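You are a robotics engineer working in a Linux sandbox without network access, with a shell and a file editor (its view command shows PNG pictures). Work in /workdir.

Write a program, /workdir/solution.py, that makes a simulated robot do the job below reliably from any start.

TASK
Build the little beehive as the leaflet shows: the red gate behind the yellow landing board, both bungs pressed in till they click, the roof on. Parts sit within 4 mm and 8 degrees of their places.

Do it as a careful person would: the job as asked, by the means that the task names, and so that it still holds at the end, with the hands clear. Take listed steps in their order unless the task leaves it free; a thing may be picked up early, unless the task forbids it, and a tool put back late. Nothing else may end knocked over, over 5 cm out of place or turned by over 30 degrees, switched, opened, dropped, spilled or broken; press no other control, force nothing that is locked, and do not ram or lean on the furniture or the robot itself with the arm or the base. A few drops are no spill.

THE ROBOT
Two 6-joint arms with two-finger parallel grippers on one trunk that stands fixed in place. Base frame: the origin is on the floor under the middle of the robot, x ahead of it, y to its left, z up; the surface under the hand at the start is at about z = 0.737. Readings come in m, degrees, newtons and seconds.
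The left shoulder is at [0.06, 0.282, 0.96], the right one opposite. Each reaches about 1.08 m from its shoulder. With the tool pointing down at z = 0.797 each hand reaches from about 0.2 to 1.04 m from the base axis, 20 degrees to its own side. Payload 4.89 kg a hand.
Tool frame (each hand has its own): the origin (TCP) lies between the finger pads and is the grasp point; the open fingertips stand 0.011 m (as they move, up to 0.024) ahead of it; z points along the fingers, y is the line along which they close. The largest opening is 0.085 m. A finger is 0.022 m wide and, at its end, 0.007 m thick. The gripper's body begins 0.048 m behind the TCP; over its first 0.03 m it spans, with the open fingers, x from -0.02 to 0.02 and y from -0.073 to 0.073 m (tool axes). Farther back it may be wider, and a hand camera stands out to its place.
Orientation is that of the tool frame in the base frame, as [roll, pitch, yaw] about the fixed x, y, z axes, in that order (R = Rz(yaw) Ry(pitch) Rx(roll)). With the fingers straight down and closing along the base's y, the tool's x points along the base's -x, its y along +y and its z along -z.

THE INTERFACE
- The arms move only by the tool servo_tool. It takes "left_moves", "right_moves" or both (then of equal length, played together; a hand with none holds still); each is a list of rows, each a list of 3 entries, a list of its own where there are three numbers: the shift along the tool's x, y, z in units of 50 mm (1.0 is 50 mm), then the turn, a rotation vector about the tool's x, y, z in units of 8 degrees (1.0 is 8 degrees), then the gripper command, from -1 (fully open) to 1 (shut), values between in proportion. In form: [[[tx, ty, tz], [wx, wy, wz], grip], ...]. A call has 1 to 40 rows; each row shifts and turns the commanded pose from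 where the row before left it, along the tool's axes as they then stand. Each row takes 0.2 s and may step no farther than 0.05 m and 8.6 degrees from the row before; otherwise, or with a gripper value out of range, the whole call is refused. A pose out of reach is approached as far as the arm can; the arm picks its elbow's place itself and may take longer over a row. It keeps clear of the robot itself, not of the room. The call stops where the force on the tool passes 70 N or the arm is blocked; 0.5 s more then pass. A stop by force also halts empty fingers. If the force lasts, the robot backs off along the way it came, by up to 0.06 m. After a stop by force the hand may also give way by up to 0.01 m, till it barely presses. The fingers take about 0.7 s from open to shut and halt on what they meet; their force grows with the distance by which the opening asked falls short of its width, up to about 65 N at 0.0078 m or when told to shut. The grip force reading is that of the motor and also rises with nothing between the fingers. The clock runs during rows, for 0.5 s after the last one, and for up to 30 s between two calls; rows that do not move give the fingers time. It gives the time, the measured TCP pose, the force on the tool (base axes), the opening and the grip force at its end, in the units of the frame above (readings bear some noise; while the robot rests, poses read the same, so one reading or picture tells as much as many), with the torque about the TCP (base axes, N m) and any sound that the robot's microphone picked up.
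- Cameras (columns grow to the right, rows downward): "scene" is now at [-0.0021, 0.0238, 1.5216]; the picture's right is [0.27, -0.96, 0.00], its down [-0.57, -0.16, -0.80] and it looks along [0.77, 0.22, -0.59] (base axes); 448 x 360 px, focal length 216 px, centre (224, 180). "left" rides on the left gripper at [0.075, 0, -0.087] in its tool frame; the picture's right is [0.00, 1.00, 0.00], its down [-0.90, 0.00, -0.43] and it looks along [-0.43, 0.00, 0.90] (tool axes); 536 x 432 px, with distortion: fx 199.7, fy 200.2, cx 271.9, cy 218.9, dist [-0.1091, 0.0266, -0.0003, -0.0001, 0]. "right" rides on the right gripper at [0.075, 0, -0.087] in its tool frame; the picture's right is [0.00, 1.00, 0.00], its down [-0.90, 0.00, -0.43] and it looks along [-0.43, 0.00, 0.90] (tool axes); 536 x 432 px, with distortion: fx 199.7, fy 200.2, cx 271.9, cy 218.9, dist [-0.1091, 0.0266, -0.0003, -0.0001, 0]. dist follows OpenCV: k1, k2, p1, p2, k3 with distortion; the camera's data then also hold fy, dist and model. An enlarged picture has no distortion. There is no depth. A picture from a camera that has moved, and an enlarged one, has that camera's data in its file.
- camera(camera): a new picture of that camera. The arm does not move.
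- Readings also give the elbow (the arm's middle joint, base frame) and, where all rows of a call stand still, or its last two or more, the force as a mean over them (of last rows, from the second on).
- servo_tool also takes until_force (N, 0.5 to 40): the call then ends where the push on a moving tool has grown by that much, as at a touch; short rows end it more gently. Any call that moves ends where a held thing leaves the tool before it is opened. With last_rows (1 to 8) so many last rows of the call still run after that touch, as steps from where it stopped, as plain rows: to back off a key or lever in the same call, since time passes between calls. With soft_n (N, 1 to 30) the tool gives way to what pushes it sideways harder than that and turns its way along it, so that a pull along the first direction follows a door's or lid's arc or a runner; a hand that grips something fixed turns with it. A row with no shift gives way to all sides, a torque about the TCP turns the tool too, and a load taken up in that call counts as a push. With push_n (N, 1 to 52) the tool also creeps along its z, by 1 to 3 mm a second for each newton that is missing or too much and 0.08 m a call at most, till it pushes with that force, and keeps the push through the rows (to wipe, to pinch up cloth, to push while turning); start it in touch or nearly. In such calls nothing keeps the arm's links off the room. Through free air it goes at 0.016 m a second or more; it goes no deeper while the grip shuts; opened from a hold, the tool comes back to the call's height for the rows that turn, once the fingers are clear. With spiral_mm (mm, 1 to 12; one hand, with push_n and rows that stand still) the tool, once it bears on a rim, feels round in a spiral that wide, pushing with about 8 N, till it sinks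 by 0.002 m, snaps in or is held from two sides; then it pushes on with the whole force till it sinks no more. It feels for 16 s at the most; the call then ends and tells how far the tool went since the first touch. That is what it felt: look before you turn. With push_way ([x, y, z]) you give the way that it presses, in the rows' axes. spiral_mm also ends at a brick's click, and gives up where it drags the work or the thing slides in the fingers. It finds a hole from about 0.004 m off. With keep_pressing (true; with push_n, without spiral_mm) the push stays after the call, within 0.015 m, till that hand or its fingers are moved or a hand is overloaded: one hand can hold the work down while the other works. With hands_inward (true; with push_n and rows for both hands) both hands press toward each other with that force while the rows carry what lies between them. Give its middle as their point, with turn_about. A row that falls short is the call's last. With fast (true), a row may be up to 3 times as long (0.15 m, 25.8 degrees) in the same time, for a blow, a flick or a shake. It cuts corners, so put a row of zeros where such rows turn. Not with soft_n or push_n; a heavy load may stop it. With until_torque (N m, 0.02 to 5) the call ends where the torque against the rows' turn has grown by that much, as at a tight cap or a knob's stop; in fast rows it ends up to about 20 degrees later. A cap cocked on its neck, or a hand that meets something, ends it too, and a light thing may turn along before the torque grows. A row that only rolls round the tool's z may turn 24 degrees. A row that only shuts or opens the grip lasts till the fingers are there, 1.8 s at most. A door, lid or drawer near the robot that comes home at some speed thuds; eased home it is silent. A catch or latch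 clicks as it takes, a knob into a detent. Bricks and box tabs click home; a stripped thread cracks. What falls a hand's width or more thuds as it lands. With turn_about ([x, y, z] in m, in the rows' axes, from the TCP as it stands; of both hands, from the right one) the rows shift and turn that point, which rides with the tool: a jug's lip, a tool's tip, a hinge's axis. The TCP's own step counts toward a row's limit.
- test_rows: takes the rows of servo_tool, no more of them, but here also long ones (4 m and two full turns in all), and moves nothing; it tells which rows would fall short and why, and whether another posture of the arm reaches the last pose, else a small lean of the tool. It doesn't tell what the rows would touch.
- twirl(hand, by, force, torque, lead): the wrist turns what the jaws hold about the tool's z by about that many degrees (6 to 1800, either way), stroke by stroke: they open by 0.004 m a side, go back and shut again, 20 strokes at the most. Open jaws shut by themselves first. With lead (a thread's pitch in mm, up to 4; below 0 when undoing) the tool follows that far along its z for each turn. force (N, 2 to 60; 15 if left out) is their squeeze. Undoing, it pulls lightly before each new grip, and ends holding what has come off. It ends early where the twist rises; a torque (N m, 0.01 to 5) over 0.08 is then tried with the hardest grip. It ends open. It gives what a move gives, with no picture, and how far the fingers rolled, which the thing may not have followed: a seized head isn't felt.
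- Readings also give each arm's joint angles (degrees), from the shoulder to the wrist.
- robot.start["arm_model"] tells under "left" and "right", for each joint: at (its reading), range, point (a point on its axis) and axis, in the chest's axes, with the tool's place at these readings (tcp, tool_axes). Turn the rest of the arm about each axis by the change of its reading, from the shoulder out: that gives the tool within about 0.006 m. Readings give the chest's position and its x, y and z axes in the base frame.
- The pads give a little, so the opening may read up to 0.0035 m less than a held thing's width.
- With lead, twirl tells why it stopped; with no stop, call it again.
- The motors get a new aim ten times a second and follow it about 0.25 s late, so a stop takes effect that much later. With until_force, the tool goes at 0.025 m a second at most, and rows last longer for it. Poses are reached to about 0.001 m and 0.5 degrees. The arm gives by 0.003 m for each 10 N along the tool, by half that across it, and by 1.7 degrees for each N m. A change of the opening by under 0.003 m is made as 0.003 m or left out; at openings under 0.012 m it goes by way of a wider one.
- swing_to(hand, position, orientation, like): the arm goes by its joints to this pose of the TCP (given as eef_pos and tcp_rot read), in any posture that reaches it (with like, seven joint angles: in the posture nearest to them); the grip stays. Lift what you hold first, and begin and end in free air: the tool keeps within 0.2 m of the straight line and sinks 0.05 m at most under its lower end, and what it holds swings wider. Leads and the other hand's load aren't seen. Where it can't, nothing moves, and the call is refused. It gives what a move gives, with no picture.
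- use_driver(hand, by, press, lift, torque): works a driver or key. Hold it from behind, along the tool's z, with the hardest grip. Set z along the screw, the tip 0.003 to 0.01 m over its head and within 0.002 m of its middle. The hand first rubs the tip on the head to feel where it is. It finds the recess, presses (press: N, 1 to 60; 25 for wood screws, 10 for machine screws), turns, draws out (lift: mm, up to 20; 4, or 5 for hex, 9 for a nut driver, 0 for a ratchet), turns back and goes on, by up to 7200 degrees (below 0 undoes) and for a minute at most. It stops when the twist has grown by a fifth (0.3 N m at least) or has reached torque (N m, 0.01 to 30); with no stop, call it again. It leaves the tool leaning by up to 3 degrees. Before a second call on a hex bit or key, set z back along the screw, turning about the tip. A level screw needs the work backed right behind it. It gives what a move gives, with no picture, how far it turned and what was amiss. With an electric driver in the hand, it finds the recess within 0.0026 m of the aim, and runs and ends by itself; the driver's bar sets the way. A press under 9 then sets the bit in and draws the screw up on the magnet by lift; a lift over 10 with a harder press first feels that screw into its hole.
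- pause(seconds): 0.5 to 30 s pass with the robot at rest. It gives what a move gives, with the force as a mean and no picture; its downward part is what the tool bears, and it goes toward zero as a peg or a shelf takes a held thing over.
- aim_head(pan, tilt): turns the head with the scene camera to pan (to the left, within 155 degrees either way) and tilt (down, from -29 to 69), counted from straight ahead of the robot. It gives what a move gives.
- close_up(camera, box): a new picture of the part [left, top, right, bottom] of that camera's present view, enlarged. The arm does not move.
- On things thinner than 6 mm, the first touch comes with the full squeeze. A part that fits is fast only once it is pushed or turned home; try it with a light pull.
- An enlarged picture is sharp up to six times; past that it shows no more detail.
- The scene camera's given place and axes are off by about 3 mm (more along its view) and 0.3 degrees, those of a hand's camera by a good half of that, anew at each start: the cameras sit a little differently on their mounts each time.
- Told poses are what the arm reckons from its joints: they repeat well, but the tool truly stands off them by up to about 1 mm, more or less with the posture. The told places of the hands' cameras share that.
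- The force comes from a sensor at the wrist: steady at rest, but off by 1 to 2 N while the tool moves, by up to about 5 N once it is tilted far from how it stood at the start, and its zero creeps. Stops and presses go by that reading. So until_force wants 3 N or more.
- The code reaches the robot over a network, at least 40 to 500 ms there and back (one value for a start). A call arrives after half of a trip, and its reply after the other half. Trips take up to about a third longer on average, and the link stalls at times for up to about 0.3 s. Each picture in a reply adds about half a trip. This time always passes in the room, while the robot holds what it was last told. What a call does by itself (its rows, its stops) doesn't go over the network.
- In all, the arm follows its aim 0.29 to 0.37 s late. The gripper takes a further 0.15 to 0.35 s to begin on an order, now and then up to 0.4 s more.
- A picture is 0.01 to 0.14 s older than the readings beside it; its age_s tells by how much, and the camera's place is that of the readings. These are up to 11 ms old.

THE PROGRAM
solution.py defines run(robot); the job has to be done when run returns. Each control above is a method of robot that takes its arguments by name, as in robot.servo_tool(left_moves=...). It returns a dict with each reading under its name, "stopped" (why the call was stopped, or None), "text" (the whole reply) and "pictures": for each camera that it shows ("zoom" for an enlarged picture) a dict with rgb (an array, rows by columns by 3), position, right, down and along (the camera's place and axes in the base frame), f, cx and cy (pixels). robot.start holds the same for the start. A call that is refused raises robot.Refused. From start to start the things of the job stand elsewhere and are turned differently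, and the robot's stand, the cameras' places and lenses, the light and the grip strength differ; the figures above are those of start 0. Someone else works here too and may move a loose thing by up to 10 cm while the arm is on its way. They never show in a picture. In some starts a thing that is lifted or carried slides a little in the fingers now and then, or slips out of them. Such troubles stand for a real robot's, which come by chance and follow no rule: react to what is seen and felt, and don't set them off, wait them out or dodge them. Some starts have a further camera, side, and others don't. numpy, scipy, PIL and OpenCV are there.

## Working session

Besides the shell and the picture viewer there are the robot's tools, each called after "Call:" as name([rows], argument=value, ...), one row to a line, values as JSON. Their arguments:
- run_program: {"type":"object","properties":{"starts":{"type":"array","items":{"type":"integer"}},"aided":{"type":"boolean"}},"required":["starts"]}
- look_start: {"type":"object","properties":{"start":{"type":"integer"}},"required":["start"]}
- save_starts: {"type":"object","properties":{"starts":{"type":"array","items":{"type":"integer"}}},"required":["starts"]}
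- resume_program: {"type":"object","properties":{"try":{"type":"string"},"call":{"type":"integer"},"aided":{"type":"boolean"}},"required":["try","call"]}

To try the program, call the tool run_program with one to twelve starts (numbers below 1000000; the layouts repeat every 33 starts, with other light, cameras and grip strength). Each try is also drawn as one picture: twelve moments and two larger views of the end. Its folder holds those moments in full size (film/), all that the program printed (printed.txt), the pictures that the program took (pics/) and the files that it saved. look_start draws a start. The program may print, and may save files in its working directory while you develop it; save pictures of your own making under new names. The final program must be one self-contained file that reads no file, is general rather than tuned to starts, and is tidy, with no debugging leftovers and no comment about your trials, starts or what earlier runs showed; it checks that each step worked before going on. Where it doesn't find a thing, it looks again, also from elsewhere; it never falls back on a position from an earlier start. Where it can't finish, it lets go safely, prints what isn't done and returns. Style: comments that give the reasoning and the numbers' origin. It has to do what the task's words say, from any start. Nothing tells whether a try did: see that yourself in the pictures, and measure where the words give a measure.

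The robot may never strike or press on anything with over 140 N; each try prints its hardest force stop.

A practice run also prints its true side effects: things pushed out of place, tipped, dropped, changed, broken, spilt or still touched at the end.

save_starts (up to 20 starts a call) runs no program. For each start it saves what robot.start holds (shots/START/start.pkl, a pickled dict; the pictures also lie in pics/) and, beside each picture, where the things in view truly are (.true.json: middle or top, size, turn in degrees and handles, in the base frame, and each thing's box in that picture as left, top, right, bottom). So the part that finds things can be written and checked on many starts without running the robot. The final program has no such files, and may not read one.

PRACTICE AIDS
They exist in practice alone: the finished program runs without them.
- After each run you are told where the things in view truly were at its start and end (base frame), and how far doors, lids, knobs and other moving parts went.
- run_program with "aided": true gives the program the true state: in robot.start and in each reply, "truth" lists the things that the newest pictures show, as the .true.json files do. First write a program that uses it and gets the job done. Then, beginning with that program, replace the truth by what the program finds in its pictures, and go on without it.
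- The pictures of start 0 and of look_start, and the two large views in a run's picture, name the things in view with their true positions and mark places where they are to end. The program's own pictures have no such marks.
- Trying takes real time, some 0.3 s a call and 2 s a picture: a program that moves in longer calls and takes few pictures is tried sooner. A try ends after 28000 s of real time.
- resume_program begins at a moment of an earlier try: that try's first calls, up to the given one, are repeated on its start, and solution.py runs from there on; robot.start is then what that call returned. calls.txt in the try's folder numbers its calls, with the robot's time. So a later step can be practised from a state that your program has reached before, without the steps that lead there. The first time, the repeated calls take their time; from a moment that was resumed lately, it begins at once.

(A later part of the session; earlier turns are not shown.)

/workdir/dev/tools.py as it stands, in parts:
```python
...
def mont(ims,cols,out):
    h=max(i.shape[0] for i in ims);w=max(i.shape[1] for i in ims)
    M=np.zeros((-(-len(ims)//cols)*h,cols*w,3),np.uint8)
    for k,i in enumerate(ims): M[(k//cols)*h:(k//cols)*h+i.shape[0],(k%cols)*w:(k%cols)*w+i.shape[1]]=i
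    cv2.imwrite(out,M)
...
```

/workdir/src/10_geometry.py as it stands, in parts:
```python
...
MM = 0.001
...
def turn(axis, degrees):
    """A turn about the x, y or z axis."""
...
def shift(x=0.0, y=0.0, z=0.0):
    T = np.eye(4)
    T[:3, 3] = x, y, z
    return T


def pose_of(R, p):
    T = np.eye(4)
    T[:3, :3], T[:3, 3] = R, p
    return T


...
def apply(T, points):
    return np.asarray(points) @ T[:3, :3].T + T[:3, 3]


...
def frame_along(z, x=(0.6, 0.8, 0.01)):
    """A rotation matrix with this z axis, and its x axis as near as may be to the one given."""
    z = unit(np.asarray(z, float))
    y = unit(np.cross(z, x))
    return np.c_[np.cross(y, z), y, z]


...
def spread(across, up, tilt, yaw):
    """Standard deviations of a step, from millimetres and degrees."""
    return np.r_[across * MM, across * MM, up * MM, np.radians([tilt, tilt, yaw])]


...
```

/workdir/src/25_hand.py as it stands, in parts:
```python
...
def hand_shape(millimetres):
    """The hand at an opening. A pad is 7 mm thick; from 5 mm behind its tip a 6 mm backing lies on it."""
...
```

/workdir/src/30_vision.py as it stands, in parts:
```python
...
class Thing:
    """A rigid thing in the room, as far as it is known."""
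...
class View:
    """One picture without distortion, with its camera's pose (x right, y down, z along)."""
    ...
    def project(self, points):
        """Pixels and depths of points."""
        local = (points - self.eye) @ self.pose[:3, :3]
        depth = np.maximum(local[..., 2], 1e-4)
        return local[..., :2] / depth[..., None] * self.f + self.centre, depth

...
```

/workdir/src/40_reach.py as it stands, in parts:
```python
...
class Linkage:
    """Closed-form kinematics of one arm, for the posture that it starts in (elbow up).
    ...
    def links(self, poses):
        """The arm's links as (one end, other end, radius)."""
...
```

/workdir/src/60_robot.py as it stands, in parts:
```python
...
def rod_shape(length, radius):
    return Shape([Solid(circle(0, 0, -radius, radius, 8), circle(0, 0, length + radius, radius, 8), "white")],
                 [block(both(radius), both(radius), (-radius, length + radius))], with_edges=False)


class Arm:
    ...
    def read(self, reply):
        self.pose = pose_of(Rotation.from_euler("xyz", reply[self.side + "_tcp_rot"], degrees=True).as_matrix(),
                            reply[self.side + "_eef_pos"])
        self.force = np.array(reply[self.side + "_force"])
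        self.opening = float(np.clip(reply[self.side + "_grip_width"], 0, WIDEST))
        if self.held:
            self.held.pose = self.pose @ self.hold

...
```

Call:
run_program(starts=[1,2,5,7,9,10,14,15,17,19])

```text
start 1: the program ran to its end; ended at 8 s after 8 calls; force stops 0; side effects: none; picture: runs/008_start1/film.png
truly, at the start (base frame, m): hive floor middle [0.796, 0.231, 0.804], turned -4.0 degrees; end wall middle [0.658, -0.049, 0.798], turned -82.0 degrees; end wall middle [0.677, -0.184, 0.798], turned -82.0 degrees; plain long wall middle [0.623, -0.122, 0.798], turned -82.0 degrees; numbered long wall middle [0.574, -0.129, 0.798], turned -82.0 degrees; entrance gate middle [0.646, 0.067, 0.785], turned -74.0 degrees; wax frame middle [0.823, 0.032, 0.81], turned -85.0 degrees; wax frame middle [0.826, -0.002, 0.81], turned -85.0 degrees; wax frame middle [0.829, -0.035, 0.81], turned -85.0 degrees; wax frame middle [0.831, -0.069, 0.81], turned -85.0 degrees; wax frame middle [0.834, -0.103, 0.81], turned -85.0 degrees; queen excluder middle [0.837, -0.135, 0.804], turned -85.0 degrees; syrup feeder middle [0.84, -0.175, 0.81], turned -85.0 degrees; crown board middle [0.625, 0.549, 0.745], turned -89.0 degrees; hive roof middle [0.822, 0.544, 0.774], turned -86.0 degrees; cork bung middle [0.615, 0.386, 0.743], turned -98.0 degrees
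truly, at the end (base frame, m): hive floor middle [0.796, 0.231, 0.804], turned -4.0 degrees; end wall middle [0.658, -0.049, 0.798], turned -82.0 degrees; end wall middle [0.677, -0.184, 0.798], turned -82.0 degrees; plain long wall middle [0.623, -0.122, 0.798], turned -82.0 degrees; numbered long wall middle [0.574, -0.129, 0.798], turned -82.0 degrees; entrance gate middle [0.646, 0.067, 0.785], turned -74.0 degrees; wax frame middle [0.823, 0.032, 0.81], turned -85.0 degrees; wax frame middle [0.826, -0.002, 0.81], turned -85.0 degrees; wax frame middle [0.829, -0.035, 0.81], turned -85.0 degrees; wax frame middle [0.831, -0.069, 0.81], turned -85.0 degrees; wax frame middle [0.834, -0.103, 0.81], turned -85.0 degrees; queen excluder middle [0.837, -0.135, 0.804], turned -85.0 degrees; syrup feeder middle [0.84, -0.175, 0.81], turned -85.0 degrees; crown board middle [0.625, 0.549, 0.745], turned -89.0 degrees; hive roof middle [0.822, 0.544, 0.774], turned -86.0 degrees; cork bung middle [0.615, 0.386, 0.743], turned -98.0 degrees

start 2: the program ran to its end; ended at 6 s after 8 calls; force stops 0; side effects: none; picture: runs/008_start2/film.png
truly, at the start (base frame, m): hive floor middle [0.807, 0.178, 0.808], turned -166.0 degrees; end wall middle [0.684, -0.037, 0.803], turned -81.0 degrees; end wall middle [0.706, -0.172, 0.803], turned -81.0 degrees; plain long wall middle [0.65, -0.112, 0.803], turned -81.0 degrees; numbered long wall middle [0.602, -0.12, 0.803], turned -81.0 degrees; entrance gate middle [0.579, 0.181, 0.741], turned 107.0 degrees; wax frame middle [0.86, -0.003, 0.814], turned -77.0 degrees; wax frame middle [0.867, -0.036, 0.814], turned -77.0 degrees; wax frame middle [0.875, -0.069, 0.814], turned -77.0 degrees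; wax frame middle [0.883, -0.103, 0.814], turned -77.0 degrees; wax frame middle [0.89, -0.136, 0.814], turned -77.0 degrees; queen excluder middle [0.898, -0.167, 0.808], turned -77.0 degrees; syrup feeder middle [0.907, -0.206, 0.814], turned -77.0 degrees; crown board middle [0.574, 0.54, 0.749], turned -78.0 degrees; hive roof middle [0.797, 0.515, 0.779], turned -87.0 degrees; cork bung middle [0.532, 0.274, 0.747], turned 144.0 degrees
truly, at the end (base frame, m): hive floor middle [0.807, 0.178, 0.808], turned -166.0 degrees; end wall middle [0.684, -0.037, 0.803], turned -81.0 degrees; end wall middle [0.706, -0.172, 0.803], turned -81.0 degrees; plain long wall middle [0.65, -0.112, 0.803], turned -81.0 degrees; numbered long wall middle [0.602, -0.12, 0.803], turned -81.0 degrees; entrance gate middle [0.579, 0.181, 0.741], turned 107.0 degrees; wax frame middle [0.86, -0.003, 0.814], turned -77.0 degrees; wax frame middle [0.867, -0.036, 0.814], turned -77.0 degrees; wax frame middle [0.875, -0.069, 0.814], turned -77.0 degrees; wax frame middle [0.883, -0.103, 0.814], turned -77.0 degrees; wax frame middle [0.89, -0.136, 0.814], turned -77.0 degrees; queen excluder middle [0.898, -0.167, 0.808], turned -77.0 degrees; syrup feeder middle [0.907, -0.206, 0.814], turned -77.0 degrees; crown board middle [0.574, 0.54, 0.749], turned -78.0 degrees; hive roof middle [0.797, 0.515, 0.779], turned -87.0 degrees; cork bung middle [0.532, 0.274, 0.747], turned 144.0 degrees

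start 5: the program ran to its end; ended at 7 s after 8 calls; force stops 0; side effects: none; picture: runs/008_start5/film.png
truly, at the start (base frame, m): hive floor middle [0.906, 0.151, 0.82], turned -96.0 degrees; end wall middle [0.73, -0.062, 0.814], turned -85.0 degrees; end wall middle [0.742, -0.198, 0.814], turned -85.0 degrees; plain long wall middle [0.691, -0.134, 0.814], turned -85.0 degrees; numbered long wall middle [0.643, -0.139, 0.814], turned -85.0 degrees; entrance gate middle [0.667, 0.071, 0.802], turned -105.0 degrees; wax frame middle [0.889, -0.064, 0.826], turned -81.0 degrees; wax frame middle [0.894, -0.098, 0.826], turned -81.0 degrees; wax frame middle [0.9, -0.131, 0.826], turned -81.0 degrees; wax frame middle [0.905, -0.165, 0.826], turned -81.0 degrees; wax frame middle [0.911, -0.199, 0.826], turned -81.0 degrees; queen excluder middle [0.916, -0.23, 0.82], turned -81.0 degrees; syrup feeder middle [0.923, -0.27, 0.826], turned -81.0 degrees; crown board middle [0.71, 0.418, 0.761], turned -90.0 degrees; hive roof middle [0.907, 0.473, 0.79], turned -89.0 degrees; cork bung middle [0.76, 0.185, 0.759], turned -97.0 degrees
truly, at the end (base frame, m): hive floor middle [0.906, 0.151, 0.82], turned -96.0 degrees; end wall middle [0.73, -0.062, 0.814], turned -85.0 degrees; end wall middle [0.742, -0.198, 0.814], turned -85.0 degrees; plain long wall middle [0.691, -0.134, 0.814], turned -85.0 degrees; numbered long wall middle [0.643, -0.139, 0.814], turned -85.0 degrees; entrance gate middle [0.667, 0.071, 0.802], turned -105.0 degrees; wax frame middle [0.889, -0.064, 0.826], turned -81.0 degrees; wax frame middle [0.894, -0.098, 0.826], turned -81.0 degrees; wax frame middle [0.9, -0.131, 0.826], turned -81.0 degrees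; wax frame middle [0.905, -0.165, 0.826], turned -81.0 degrees; wax frame middle [0.911, -0.199, 0.826], turned -81.0 degrees; queen excluder middle [0.916, -0.23, 0.82], turned -81.0 degrees; syrup feeder middle [0.923, -0.27, 0.826], turned -81.0 degrees; crown board middle [0.71, 0.418, 0.761], turned -90.0 degrees; hive roof middle [0.907, 0.473, 0.79], turned -89.0 degrees; cork bung middle [0.76, 0.185, 0.759], turned -97.0 degrees

start 7: the program ran to its end; ended at 9 s after 8 calls; force stops 0; side effects: none; picture: runs/008_start7/film.png
truly, at the start (base frame, m): hive floor middle [0.758, 0.138, 0.806], turned -102.0 degrees; end wall middle [0.632, -0.103, 0.8], turned -108.0 degrees; end wall middle [0.59, -0.232, 0.8], turned -108.0 degrees; plain long wall middle [0.568, -0.153, 0.8], turned -108.0 degrees; numbered long wall middle [0.522, -0.138, 0.8], turned -108.0 degrees; entrance gate middle [0.587, 0.19, 0.739], turned -23.0 degrees; wax frame middle [0.753, -0.075, 0.812], turned -74.0 degrees; wax frame middle [0.762, -0.108, 0.812], turned -74.0 degrees; wax frame middle [0.771, -0.14, 0.812], turned -74.0 degrees; wax frame middle [0.781, -0.173, 0.812], turned -74.0 degrees; wax frame middle [0.79, -0.206, 0.812], turned -74.0 degrees; queen excluder middle [0.799, -0.236, 0.806], turned -74.0 degrees; syrup feeder middle [0.81, -0.275, 0.812], turned -74.0 degrees; crown board middle [0.583, 0.453, 0.747], turned -95.0 degrees; hive roof middle [0.779, 0.456, 0.776], turned -91.0 degrees; cork bung middle [0.5, 0.192, 0.745], turned 12.0 degrees
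truly, at the end (base frame, m): hive floor middle [0.758, 0.138, 0.806], turned -102.0 degrees; end wall middle [0.632, -0.103, 0.8], turned -108.0 degrees; end wall middle [0.59, -0.232, 0.8], turned -108.0 degrees; plain long wall middle [0.568, -0.153, 0.8], turned -108.0 degrees; numbered long wall middle [0.522, -0.138, 0.8], turned -108.0 degrees; entrance gate middle [0.587, 0.19, 0.739], turned -23.0 degrees; wax frame middle [0.753, -0.075, 0.812], turned -74.0 degrees; wax frame middle [0.762, -0.108, 0.812], turned -74.0 degrees; wax frame middle [0.771, -0.14, 0.812], turned -74.0 degrees; wax frame middle [0.781, -0.173, 0.812], turned -74.0 degrees; wax frame middle [0.79, -0.206, 0.812], turned -74.0 degrees; queen excluder middle [0.799, -0.236, 0.806], turned -74.0 degrees; syrup feeder middle [0.81, -0.275, 0.812], turned -74.0 degrees; crown board middle [0.583, 0.453, 0.747], turned -95.0 degrees; hive roof middle [0.779, 0.456, 0.776], turned -91.0 degrees; cork bung middle [0.5, 0.192, 0.745], turned 12.0 degrees

start 9: the program ran to its end; ended at 10 s after 8 calls; force stops 0; side effects: none; picture: runs/008_start9/film.png
truly, at the start (base frame, m): hive floor middle [0.895, 0.16, 0.808], turned 86.0 degrees; end wall middle [0.719, -0.077, 0.802], turned -86.0 degrees; end wall middle [0.728, -0.213, 0.802], turned -86.0 degrees; plain long wall middle [0.679, -0.148, 0.802], turned -86.0 degrees; numbered long wall middle [0.63, -0.151, 0.802], turned -86.0 degrees; entrance gate middle [0.742, 0.114, 0.79], turned -112.0 degrees; wax frame middle [0.899, -0.019, 0.814], turned -99.0 degrees; wax frame middle [0.893, -0.052, 0.814], turned -99.0 degrees; wax frame middle [0.888, -0.086, 0.814], turned -99.0 degrees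; wax frame middle [0.882, -0.12, 0.814], turned -99.0 degrees; wax frame middle [0.877, -0.153, 0.814], turned -99.0 degrees; queen excluder middle [0.871, -0.185, 0.808], turned -99.0 degrees; syrup feeder middle [0.865, -0.224, 0.814], turned -99.0 degrees; crown board middle [0.697, 0.522, 0.749], turned -97.0 degrees; hive roof middle [0.905, 0.479, 0.778], turned -93.0 degrees; cork bung middle [0.622, 0.275, 0.747], turned -105.0 degrees
truly, at the end (base frame, m): hive floor middle [0.895, 0.16, 0.808], turned 86.0 degrees; end wall middle [0.719, -0.077, 0.802], turned -86.0 degrees; end wall middle [0.728, -0.213, 0.802], turned -86.0 degrees; plain long wall middle [0.679, -0.148, 0.802], turned -86.0 degrees; numbered long wall middle [0.63, -0.151, 0.802], turned -86.0 degrees; entrance gate middle [0.742, 0.114, 0.79], turned -112.0 degrees; wax frame middle [0.899, -0.019, 0.814], turned -99.0 degrees; wax frame middle [0.893, -0.052, 0.814], turned -99.0 degrees; wax frame middle [0.888, -0.086, 0.814], turned -99.0 degrees; wax frame middle [0.882, -0.12, 0.814], turned -99.0 degrees; wax frame middle [0.877, -0.153, 0.814], turned -99.0 degrees; queen excluder middle [0.871, -0.185, 0.808], turned -99.0 degrees; syrup feeder middle [0.865, -0.224, 0.814], turned -99.0 degrees; crown board middle [0.697, 0.522, 0.749], turned -97.0 degrees; hive roof middle [0.905, 0.479, 0.778], turned -93.0 degrees; cork bung middle [0.622, 0.275, 0.747], turned -105.0 degrees

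start 10: the program ran to its end; ended at 7 s after 8 calls; force stops 0; side effects: none; picture: runs/008_start10/film.png
truly, at the start (base frame, m): hive floor middle [0.821, 0.138, 0.813], turned 89.0 degrees; end wall middle [0.702, -0.132, 0.807], turned -104.0 degrees; end wall middle [0.669, -0.264, 0.807], turned -104.0 degrees; plain long wall middle [0.642, -0.187, 0.807], turned -104.0 degrees; numbered long wall middle [0.594, -0.175, 0.807], turned -104.0 degrees; entrance gate middle [0.64, 0.062, 0.795], turned -62.0 degrees; wax frame middle [0.892, -0.101, 0.819], turned -104.0 degrees; wax frame middle [0.884, -0.134, 0.819], turned -104.0 degrees; wax frame middle [0.875, -0.167, 0.819], turned -104.0 degrees; wax frame middle [0.867, -0.2, 0.819], turned -104.0 degrees; wax frame middle [0.858, -0.233, 0.819], turned -104.0 degrees; queen excluder middle [0.85, -0.264, 0.813], turned -104.0 degrees; syrup feeder middle [0.84, -0.302, 0.819], turned -104.0 degrees; crown board middle [0.716, 0.449, 0.754], turned 78.0 degrees; hive roof middle [0.925, 0.428, 0.783], turned -93.0 degrees; cork bung middle [0.68, 0.234, 0.752], turned 60.0 degrees
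truly, at the end (base frame, m): hive floor middle [0.821, 0.138, 0.813], turned 89.0 degrees; end wall middle [0.702, -0.132, 0.807], turned -104.0 degrees; end wall middle [0.669, -0.264, 0.807], turned -104.0 degrees; plain long wall middle [0.642, -0.187, 0.807], turned -104.0 degrees; numbered long wall middle [0.594, -0.175, 0.807], turned -104.0 degrees; entrance gate middle [0.64, 0.062, 0.795], turned -62.0 degrees; wax frame middle [0.892, -0.101, 0.819], turned -104.0 degrees; wax frame middle [0.884, -0.134, 0.819], turned -104.0 degrees; wax frame middle [0.875, -0.167, 0.819], turned -104.0 degrees; wax frame middle [0.867, -0.2, 0.819], turned -104.0 degrees; wax frame middle [0.858, -0.233, 0.819], turned -104.0 degrees; queen excluder middle [0.85, -0.264, 0.813], turned -104.0 degrees; syrup feeder middle [0.84, -0.302, 0.819], turned -104.0 degrees; crown board middle [0.716, 0.449, 0.754], turned 78.0 degrees; hive roof middle [0.925, 0.428, 0.783], turned -93.0 degrees; cork bung middle [0.68, 0.234, 0.752], turned 60.0 degrees

start 14: the program ran to its end; ended at 8 s after 8 calls; force stops 0; side effects: none; picture: runs/008_start14/film.png
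truly, at the start (base frame, m): hive floor middle [0.884, 0.149, 0.81], turned -67.0 degrees; end wall middle [0.755, -0.07, 0.805], turned -85.0 degrees; end wall middle [0.768, -0.205, 0.805], turned -85.0 degrees; plain long wall middle [0.717, -0.142, 0.805], turned -85.0 degrees; numbered long wall middle [0.668, -0.147, 0.805], turned -85.0 degrees; entrance gate middle [0.718, 0.112, 0.743], turned -82.0 degrees; wax frame middle [0.88, -0.062, 0.816], turned -64.0 degrees; wax frame middle [0.895, -0.092, 0.816], turned -64.0 degrees; wax frame middle [0.91, -0.123, 0.816], turned -64.0 degrees; wax frame middle [0.925, -0.154, 0.816], turned -64.0 degrees; wax frame middle [0.939, -0.184, 0.816], turned -64.0 degrees; queen excluder middle [0.953, -0.213, 0.81], turned -64.0 degrees; syrup feeder middle [0.97, -0.249, 0.816], turned -64.0 degrees; crown board middle [0.698, 0.474, 0.751], turned -74.0 degrees; hive roof middle [0.907, 0.487, 0.781], turned -83.0 degrees; cork bung middle [0.633, 0.213, 0.749], turned -102.0 degrees
truly, at the end (base frame, m): hive floor middle [0.884, 0.149, 0.81], turned -67.0 degrees; end wall middle [0.755, -0.07, 0.805], turned -85.0 degrees; end wall middle [0.768, -0.205, 0.805], turned -85.0 degrees; plain long wall middle [0.717, -0.142, 0.805], turned -85.0 degrees; numbered long wall middle [0.668, -0.147, 0.805], turned -85.0 degrees; entrance gate middle [0.718, 0.112, 0.743], turned -82.0 degrees; wax frame middle [0.88, -0.062, 0.816], turned -64.0 degrees; wax frame middle [0.895, -0.092, 0.816], turned -64.0 degrees; wax frame middle [0.91, -0.123, 0.816], turned -64.0 degrees; wax frame middle [0.925, -0.154, 0.816], turned -64.0 degrees; wax frame middle [0.939, -0.184, 0.816], turned -64.0 degrees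; queen excluder middle [0.953, -0.213, 0.81], turned -64.0 degrees; syrup feeder middle [0.97, -0.249, 0.816], turned -64.0 degrees; crown board middle [0.698, 0.474, 0.751], turned -74.0 degrees; hive roof middle [0.907, 0.487, 0.781], turned -83.0 degrees; cork bung middle [0.633, 0.213, 0.749], turned -102.0 degrees

start 15: the program ran to its end; ended at 7 s after 8 calls; force stops 0; side effects: none; picture: runs/008_start15/film.png
truly, at the start (base frame, m): hive floor middle [0.869, 0.107, 0.811], turned -5.0 degrees; end wall middle [0.674, -0.068, 0.805], turned -83.0 degrees; end wall middle [0.69, -0.204, 0.805], turned -83.0 degrees; plain long wall middle [0.637, -0.141, 0.805], turned -83.0 degrees; numbered long wall middle [0.589, -0.147, 0.805], turned -83.0 degrees; entrance gate middle [0.676, 0.059, 0.793], turned -71.0 degrees; wax frame middle [0.942, -0.069, 0.817], turned -116.0 degrees; wax frame middle [0.927, -0.099, 0.817], turned -116.0 degrees; wax frame middle [0.912, -0.13, 0.817], turned -116.0 degrees; wax frame middle [0.897, -0.16, 0.817], turned -116.0 degrees; wax frame middle [0.882, -0.191, 0.817], turned -116.0 degrees; queen excluder middle [0.868, -0.219, 0.811], turned -116.0 degrees; syrup feeder middle [0.85, -0.255, 0.817], turned -116.0 degrees; crown board middle [0.743, 0.438, 0.752], turned 88.0 degrees; hive roof middle [0.94, 0.422, 0.781], turned -94.0 degrees; cork bung middle [0.713, 0.208, 0.75], turned -105.0 degrees
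truly, at the end (base frame, m): hive floor middle [0.869, 0.107, 0.811], turned -5.0 degrees; end wall middle [0.674, -0.068, 0.805], turned -83.0 degrees; end wall middle [0.69, -0.204, 0.805], turned -83.0 degrees; plain long wall middle [0.637, -0.141, 0.805], turned -83.0 degrees; numbered long wall middle [0.589, -0.147, 0.805], turned -83.0 degrees; entrance gate middle [0.676, 0.059, 0.793], turned -71.0 degrees; wax frame middle [0.942, -0.069, 0.817], turned -116.0 degrees; wax frame middle [0.927, -0.099, 0.817], turned -116.0 degrees; wax frame middle [0.912, -0.13, 0.817], turned -116.0 degrees; wax frame middle [0.897, -0.16, 0.817], turned -116.0 degrees; wax frame middle [0.882, -0.191, 0.817], turned -116.0 degrees; queen excluder middle [0.868, -0.219, 0.811], turned -116.0 degrees; syrup feeder middle [0.85, -0.255, 0.817], turned -116.0 degrees; crown board middle [0.743, 0.438, 0.752], turned 88.0 degrees; hive roof middle [0.94, 0.422, 0.781], turned -94.0 degrees; cork bung middle [0.713, 0.208, 0.75], turned -105.0 degrees

start 17: the program ran to its end; ended at 7 s after 8 calls; force stops 0; side effects: none; picture: runs/008_start17/film.png
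truly, at the start (base frame, m): hive floor middle [0.86, 0.069, 0.809], turned -12.0 degrees; end wall middle [0.721, -0.213, 0.804], turned -95.0 degrees; end wall middle [0.708, -0.348, 0.804], turned -95.0 degrees; plain long wall middle [0.67, -0.276, 0.804], turned -95.0 degrees; numbered long wall middle [0.621, -0.272, 0.804], turned -95.0 degrees; entrance gate middle [0.647, -0.034, 0.791], turned -99.0 degrees; wax frame middle [0.837, -0.167, 0.815], turned -77.0 degrees; wax frame middle [0.845, -0.2, 0.815], turned -77.0 degrees; wax frame middle [0.853, -0.233, 0.815], turned -77.0 degrees; wax frame middle [0.861, -0.266, 0.815], turned -77.0 degrees; wax frame middle [0.869, -0.299, 0.815], turned -77.0 degrees; queen excluder middle [0.876, -0.331, 0.809], turned -77.0 degrees; syrup feeder middle [0.885, -0.37, 0.815], turned -77.0 degrees; crown board middle [0.699, 0.379, 0.75], turned -95.0 degrees; hive roof middle [0.923, 0.348, 0.78], turned -96.0 degrees; cork bung middle [0.689, 0.153, 0.748], turned -153.0 degrees
truly, at the end (base frame, m): hive floor middle [0.86, 0.069, 0.809], turned -12.0 degrees; end wall middle [0.721, -0.213, 0.804], turned -95.0 degrees; end wall middle [0.708, -0.348, 0.804], turned -95.0 degrees; plain long wall middle [0.67, -0.276, 0.804], turned -95.0 degrees; numbered long wall middle [0.621, -0.272, 0.804], turned -95.0 degrees; entrance gate middle [0.647, -0.034, 0.791], turned -99.0 degrees; wax frame middle [0.837, -0.167, 0.815], turned -77.0 degrees; wax frame middle [0.845, -0.2, 0.815], turned -77.0 degrees; wax frame middle [0.853, -0.233, 0.815], turned -77.0 degrees; wax frame middle [0.861, -0.266, 0.815], turned -77.0 degrees; wax frame middle [0.869, -0.299, 0.815], turned -77.0 degrees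; queen excluder middle [0.876, -0.331, 0.809], turned -77.0 degrees; syrup feeder middle [0.885, -0.37, 0.815], turned -77.0 degrees; crown board middle [0.699, 0.379, 0.75], turned -95.0 degrees; hive roof middle [0.923, 0.348, 0.78], turned -96.0 degrees; cork bung middle [0.689, 0.153, 0.748], turned -153.0 degrees

start 19: the program ran to its end; ended at 6 s after 8 calls; force stops 0; side effects: none; picture: runs/008_start19/film.png
truly, at the start (base frame, m): hive floor middle [0.753, 0.283, 0.804], turned -79.0 degrees; end wall middle [0.687, 0.006, 0.798], turned -85.0 degrees; end wall middle [0.7, -0.129, 0.798], turned -85.0 degrees; plain long wall middle [0.649, -0.066, 0.798], turned -85.0 degrees; numbered long wall middle [0.6, -0.07, 0.798], turned -85.0 degrees; entrance gate middle [0.557, 0.196, 0.758], turned 36.0 degrees; wax frame middle [0.792, 0.078, 0.81], turned -50.0 degrees; wax frame middle [0.813, 0.052, 0.81], turned -50.0 degrees; wax frame middle [0.835, 0.026, 0.81], turned -50.0 degrees; wax frame middle [0.857, 0.0, 0.81], turned -50.0 degrees; wax frame middle [0.879, -0.026, 0.81], turned -50.0 degrees; queen excluder middle [0.899, -0.051, 0.804], turned -50.0 degrees; syrup feeder middle [0.925, -0.082, 0.81], turned -50.0 degrees; crown board middle [0.575, 0.557, 0.745], turned -79.0 degrees; hive roof middle [0.777, 0.619, 0.774], turned -84.0 degrees; cork bung middle [0.578, 0.368, 0.743], turned 25.0 degrees
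truly, at the end (base frame, m): hive floor middle [0.753, 0.283, 0.804], turned -79.0 degrees; end wall middle [0.687, 0.006, 0.798], turned -85.0 degrees; end wall middle [0.7, -0.129, 0.798], turned -85.0 degrees; plain long wall middle [0.649, -0.066, 0.798], turned -85.0 degrees; numbered long wall middle [0.6, -0.07, 0.798], turned -85.0 degrees; entrance gate middle [0.557, 0.196, 0.758], turned 36.0 degrees; wax frame middle [0.792, 0.078, 0.81], turned -50.0 degrees; wax frame middle [0.813, 0.052, 0.81], turned -50.0 degrees; wax frame middle [0.835, 0.026, 0.81], turned -50.0 degrees; wax frame middle [0.857, 0.0, 0.81], turned -50.0 degrees; wax frame middle [0.879, -0.026, 0.81], turned -50.0 degrees; queen excluder middle [0.899, -0.051, 0.804], turned -50.0 degrees; syrup feeder middle [0.925, -0.082, 0.81], turned -50.0 degrees; crown board middle [0.575, 0.557, 0.745], turned -79.0 degrees; hive roof middle [0.777, 0.619, 0.774], turned -84.0 degrees; cork bung middle [0.578, 0.368, 0.743], turned 25.0 degrees
```

```bash
cd /workdir && cat > dev/common.py <<'E'
import sys,json,glob,time,pickle;sys.path.insert(0,'/workdir/dev')
from tools import *
for f in sorted(glob.glob('/workdir/src/*.py')):exec(compile(open(f).read(),f,'exec'))
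LK=[Linkage([0.06,0.42,0.96]),Linkage([0.06,-0.42,0.96])]
def parts_of(arms,own=None):
    out=[]
    for i,(P,w) in enumerate(arms):
        out.append(Thing('hand',hand_shape(round(w/MM)),P))
        if i!=own: out+=[Thing("link", rod_shape(round(np.linalg.norm(b - a) / MM), round(r / MM)),pose_of(frame_along(b - a), a)) for a,b,r in LK[i].links(P)]
    return out
def view_of(d,doubt=None,own=None): return View(d,d['pose'].copy(),spread(.1,.1,.01,.01) if doubt is None else doubt,parts_of(d['arms'],own))
def truth(s):
    T={}
    for t in json.load(open(f'/workdir/shots/{s}/pics/000_scene.true.json'))['things']:T.setdefault(t['name'],[]).append(t)
    return T
def data(s): return pickle.load(open(sorted(glob.glob(f'/workdir/runs/00[78]_start{s}/data.pkl'))[-1],'rb'))['views']
E
python3 - <<'E'
exec(open('/workdir/dev/common.py').read())
from scipy.optimize import least_squares
for s,px in((0,[(287,177),(457,186),(445,311),(281,301)]),(3,[(1262-896,159),(1450-896,178),(1432-896,322),(1254-896,297)])):
    v=view_of(data(s)['over']);z=truth(s)['hive floor'][0]['foot_top_z'][0]
    def C(p): return apply(shift(p[0],p[1],z)@turn('z',p[2])@turn('y',p[3]),[(0,p[4]/2,p[5]),(0,-p[4]/2,p[5]),(0,-p[4]/2,0),(0,p[4]/2,0)])
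    r=least_squares(lambda p:(v.project(C(p))[0]-px).ravel(),[1,0.3,0,15,.35,.28]);print(r.x*[1000,1000,1,1,1000,1000],r.fun)
ims=[]
for s in(1,2,5,7,9,10,14,15,17):
    v=view_of(data(s)['over']);c=v.project(np.array([0.8,0.15,0.76]))[0].astype(int)
    ims.append(v.rgb[max(0,c[1]-190):c[1]+170,max(0,c[0]-290):c[0]+290,::-1].astype(np.uint8))
mont(ims,3,'/workdir/tmp/m.png')
E
```

```text
[964.01 352.79   8.9   31.66 422.06 310.71] [-0.14  0.21 -1.3  -0.31  1.26  1.17  0.21 -1.1 ]
[988.68 215.17  -4.47  31.89 424.46 306.07] [-0.26  0.47  1.38 -0.26 -1.38 -0.61  0.17  0.43]
```

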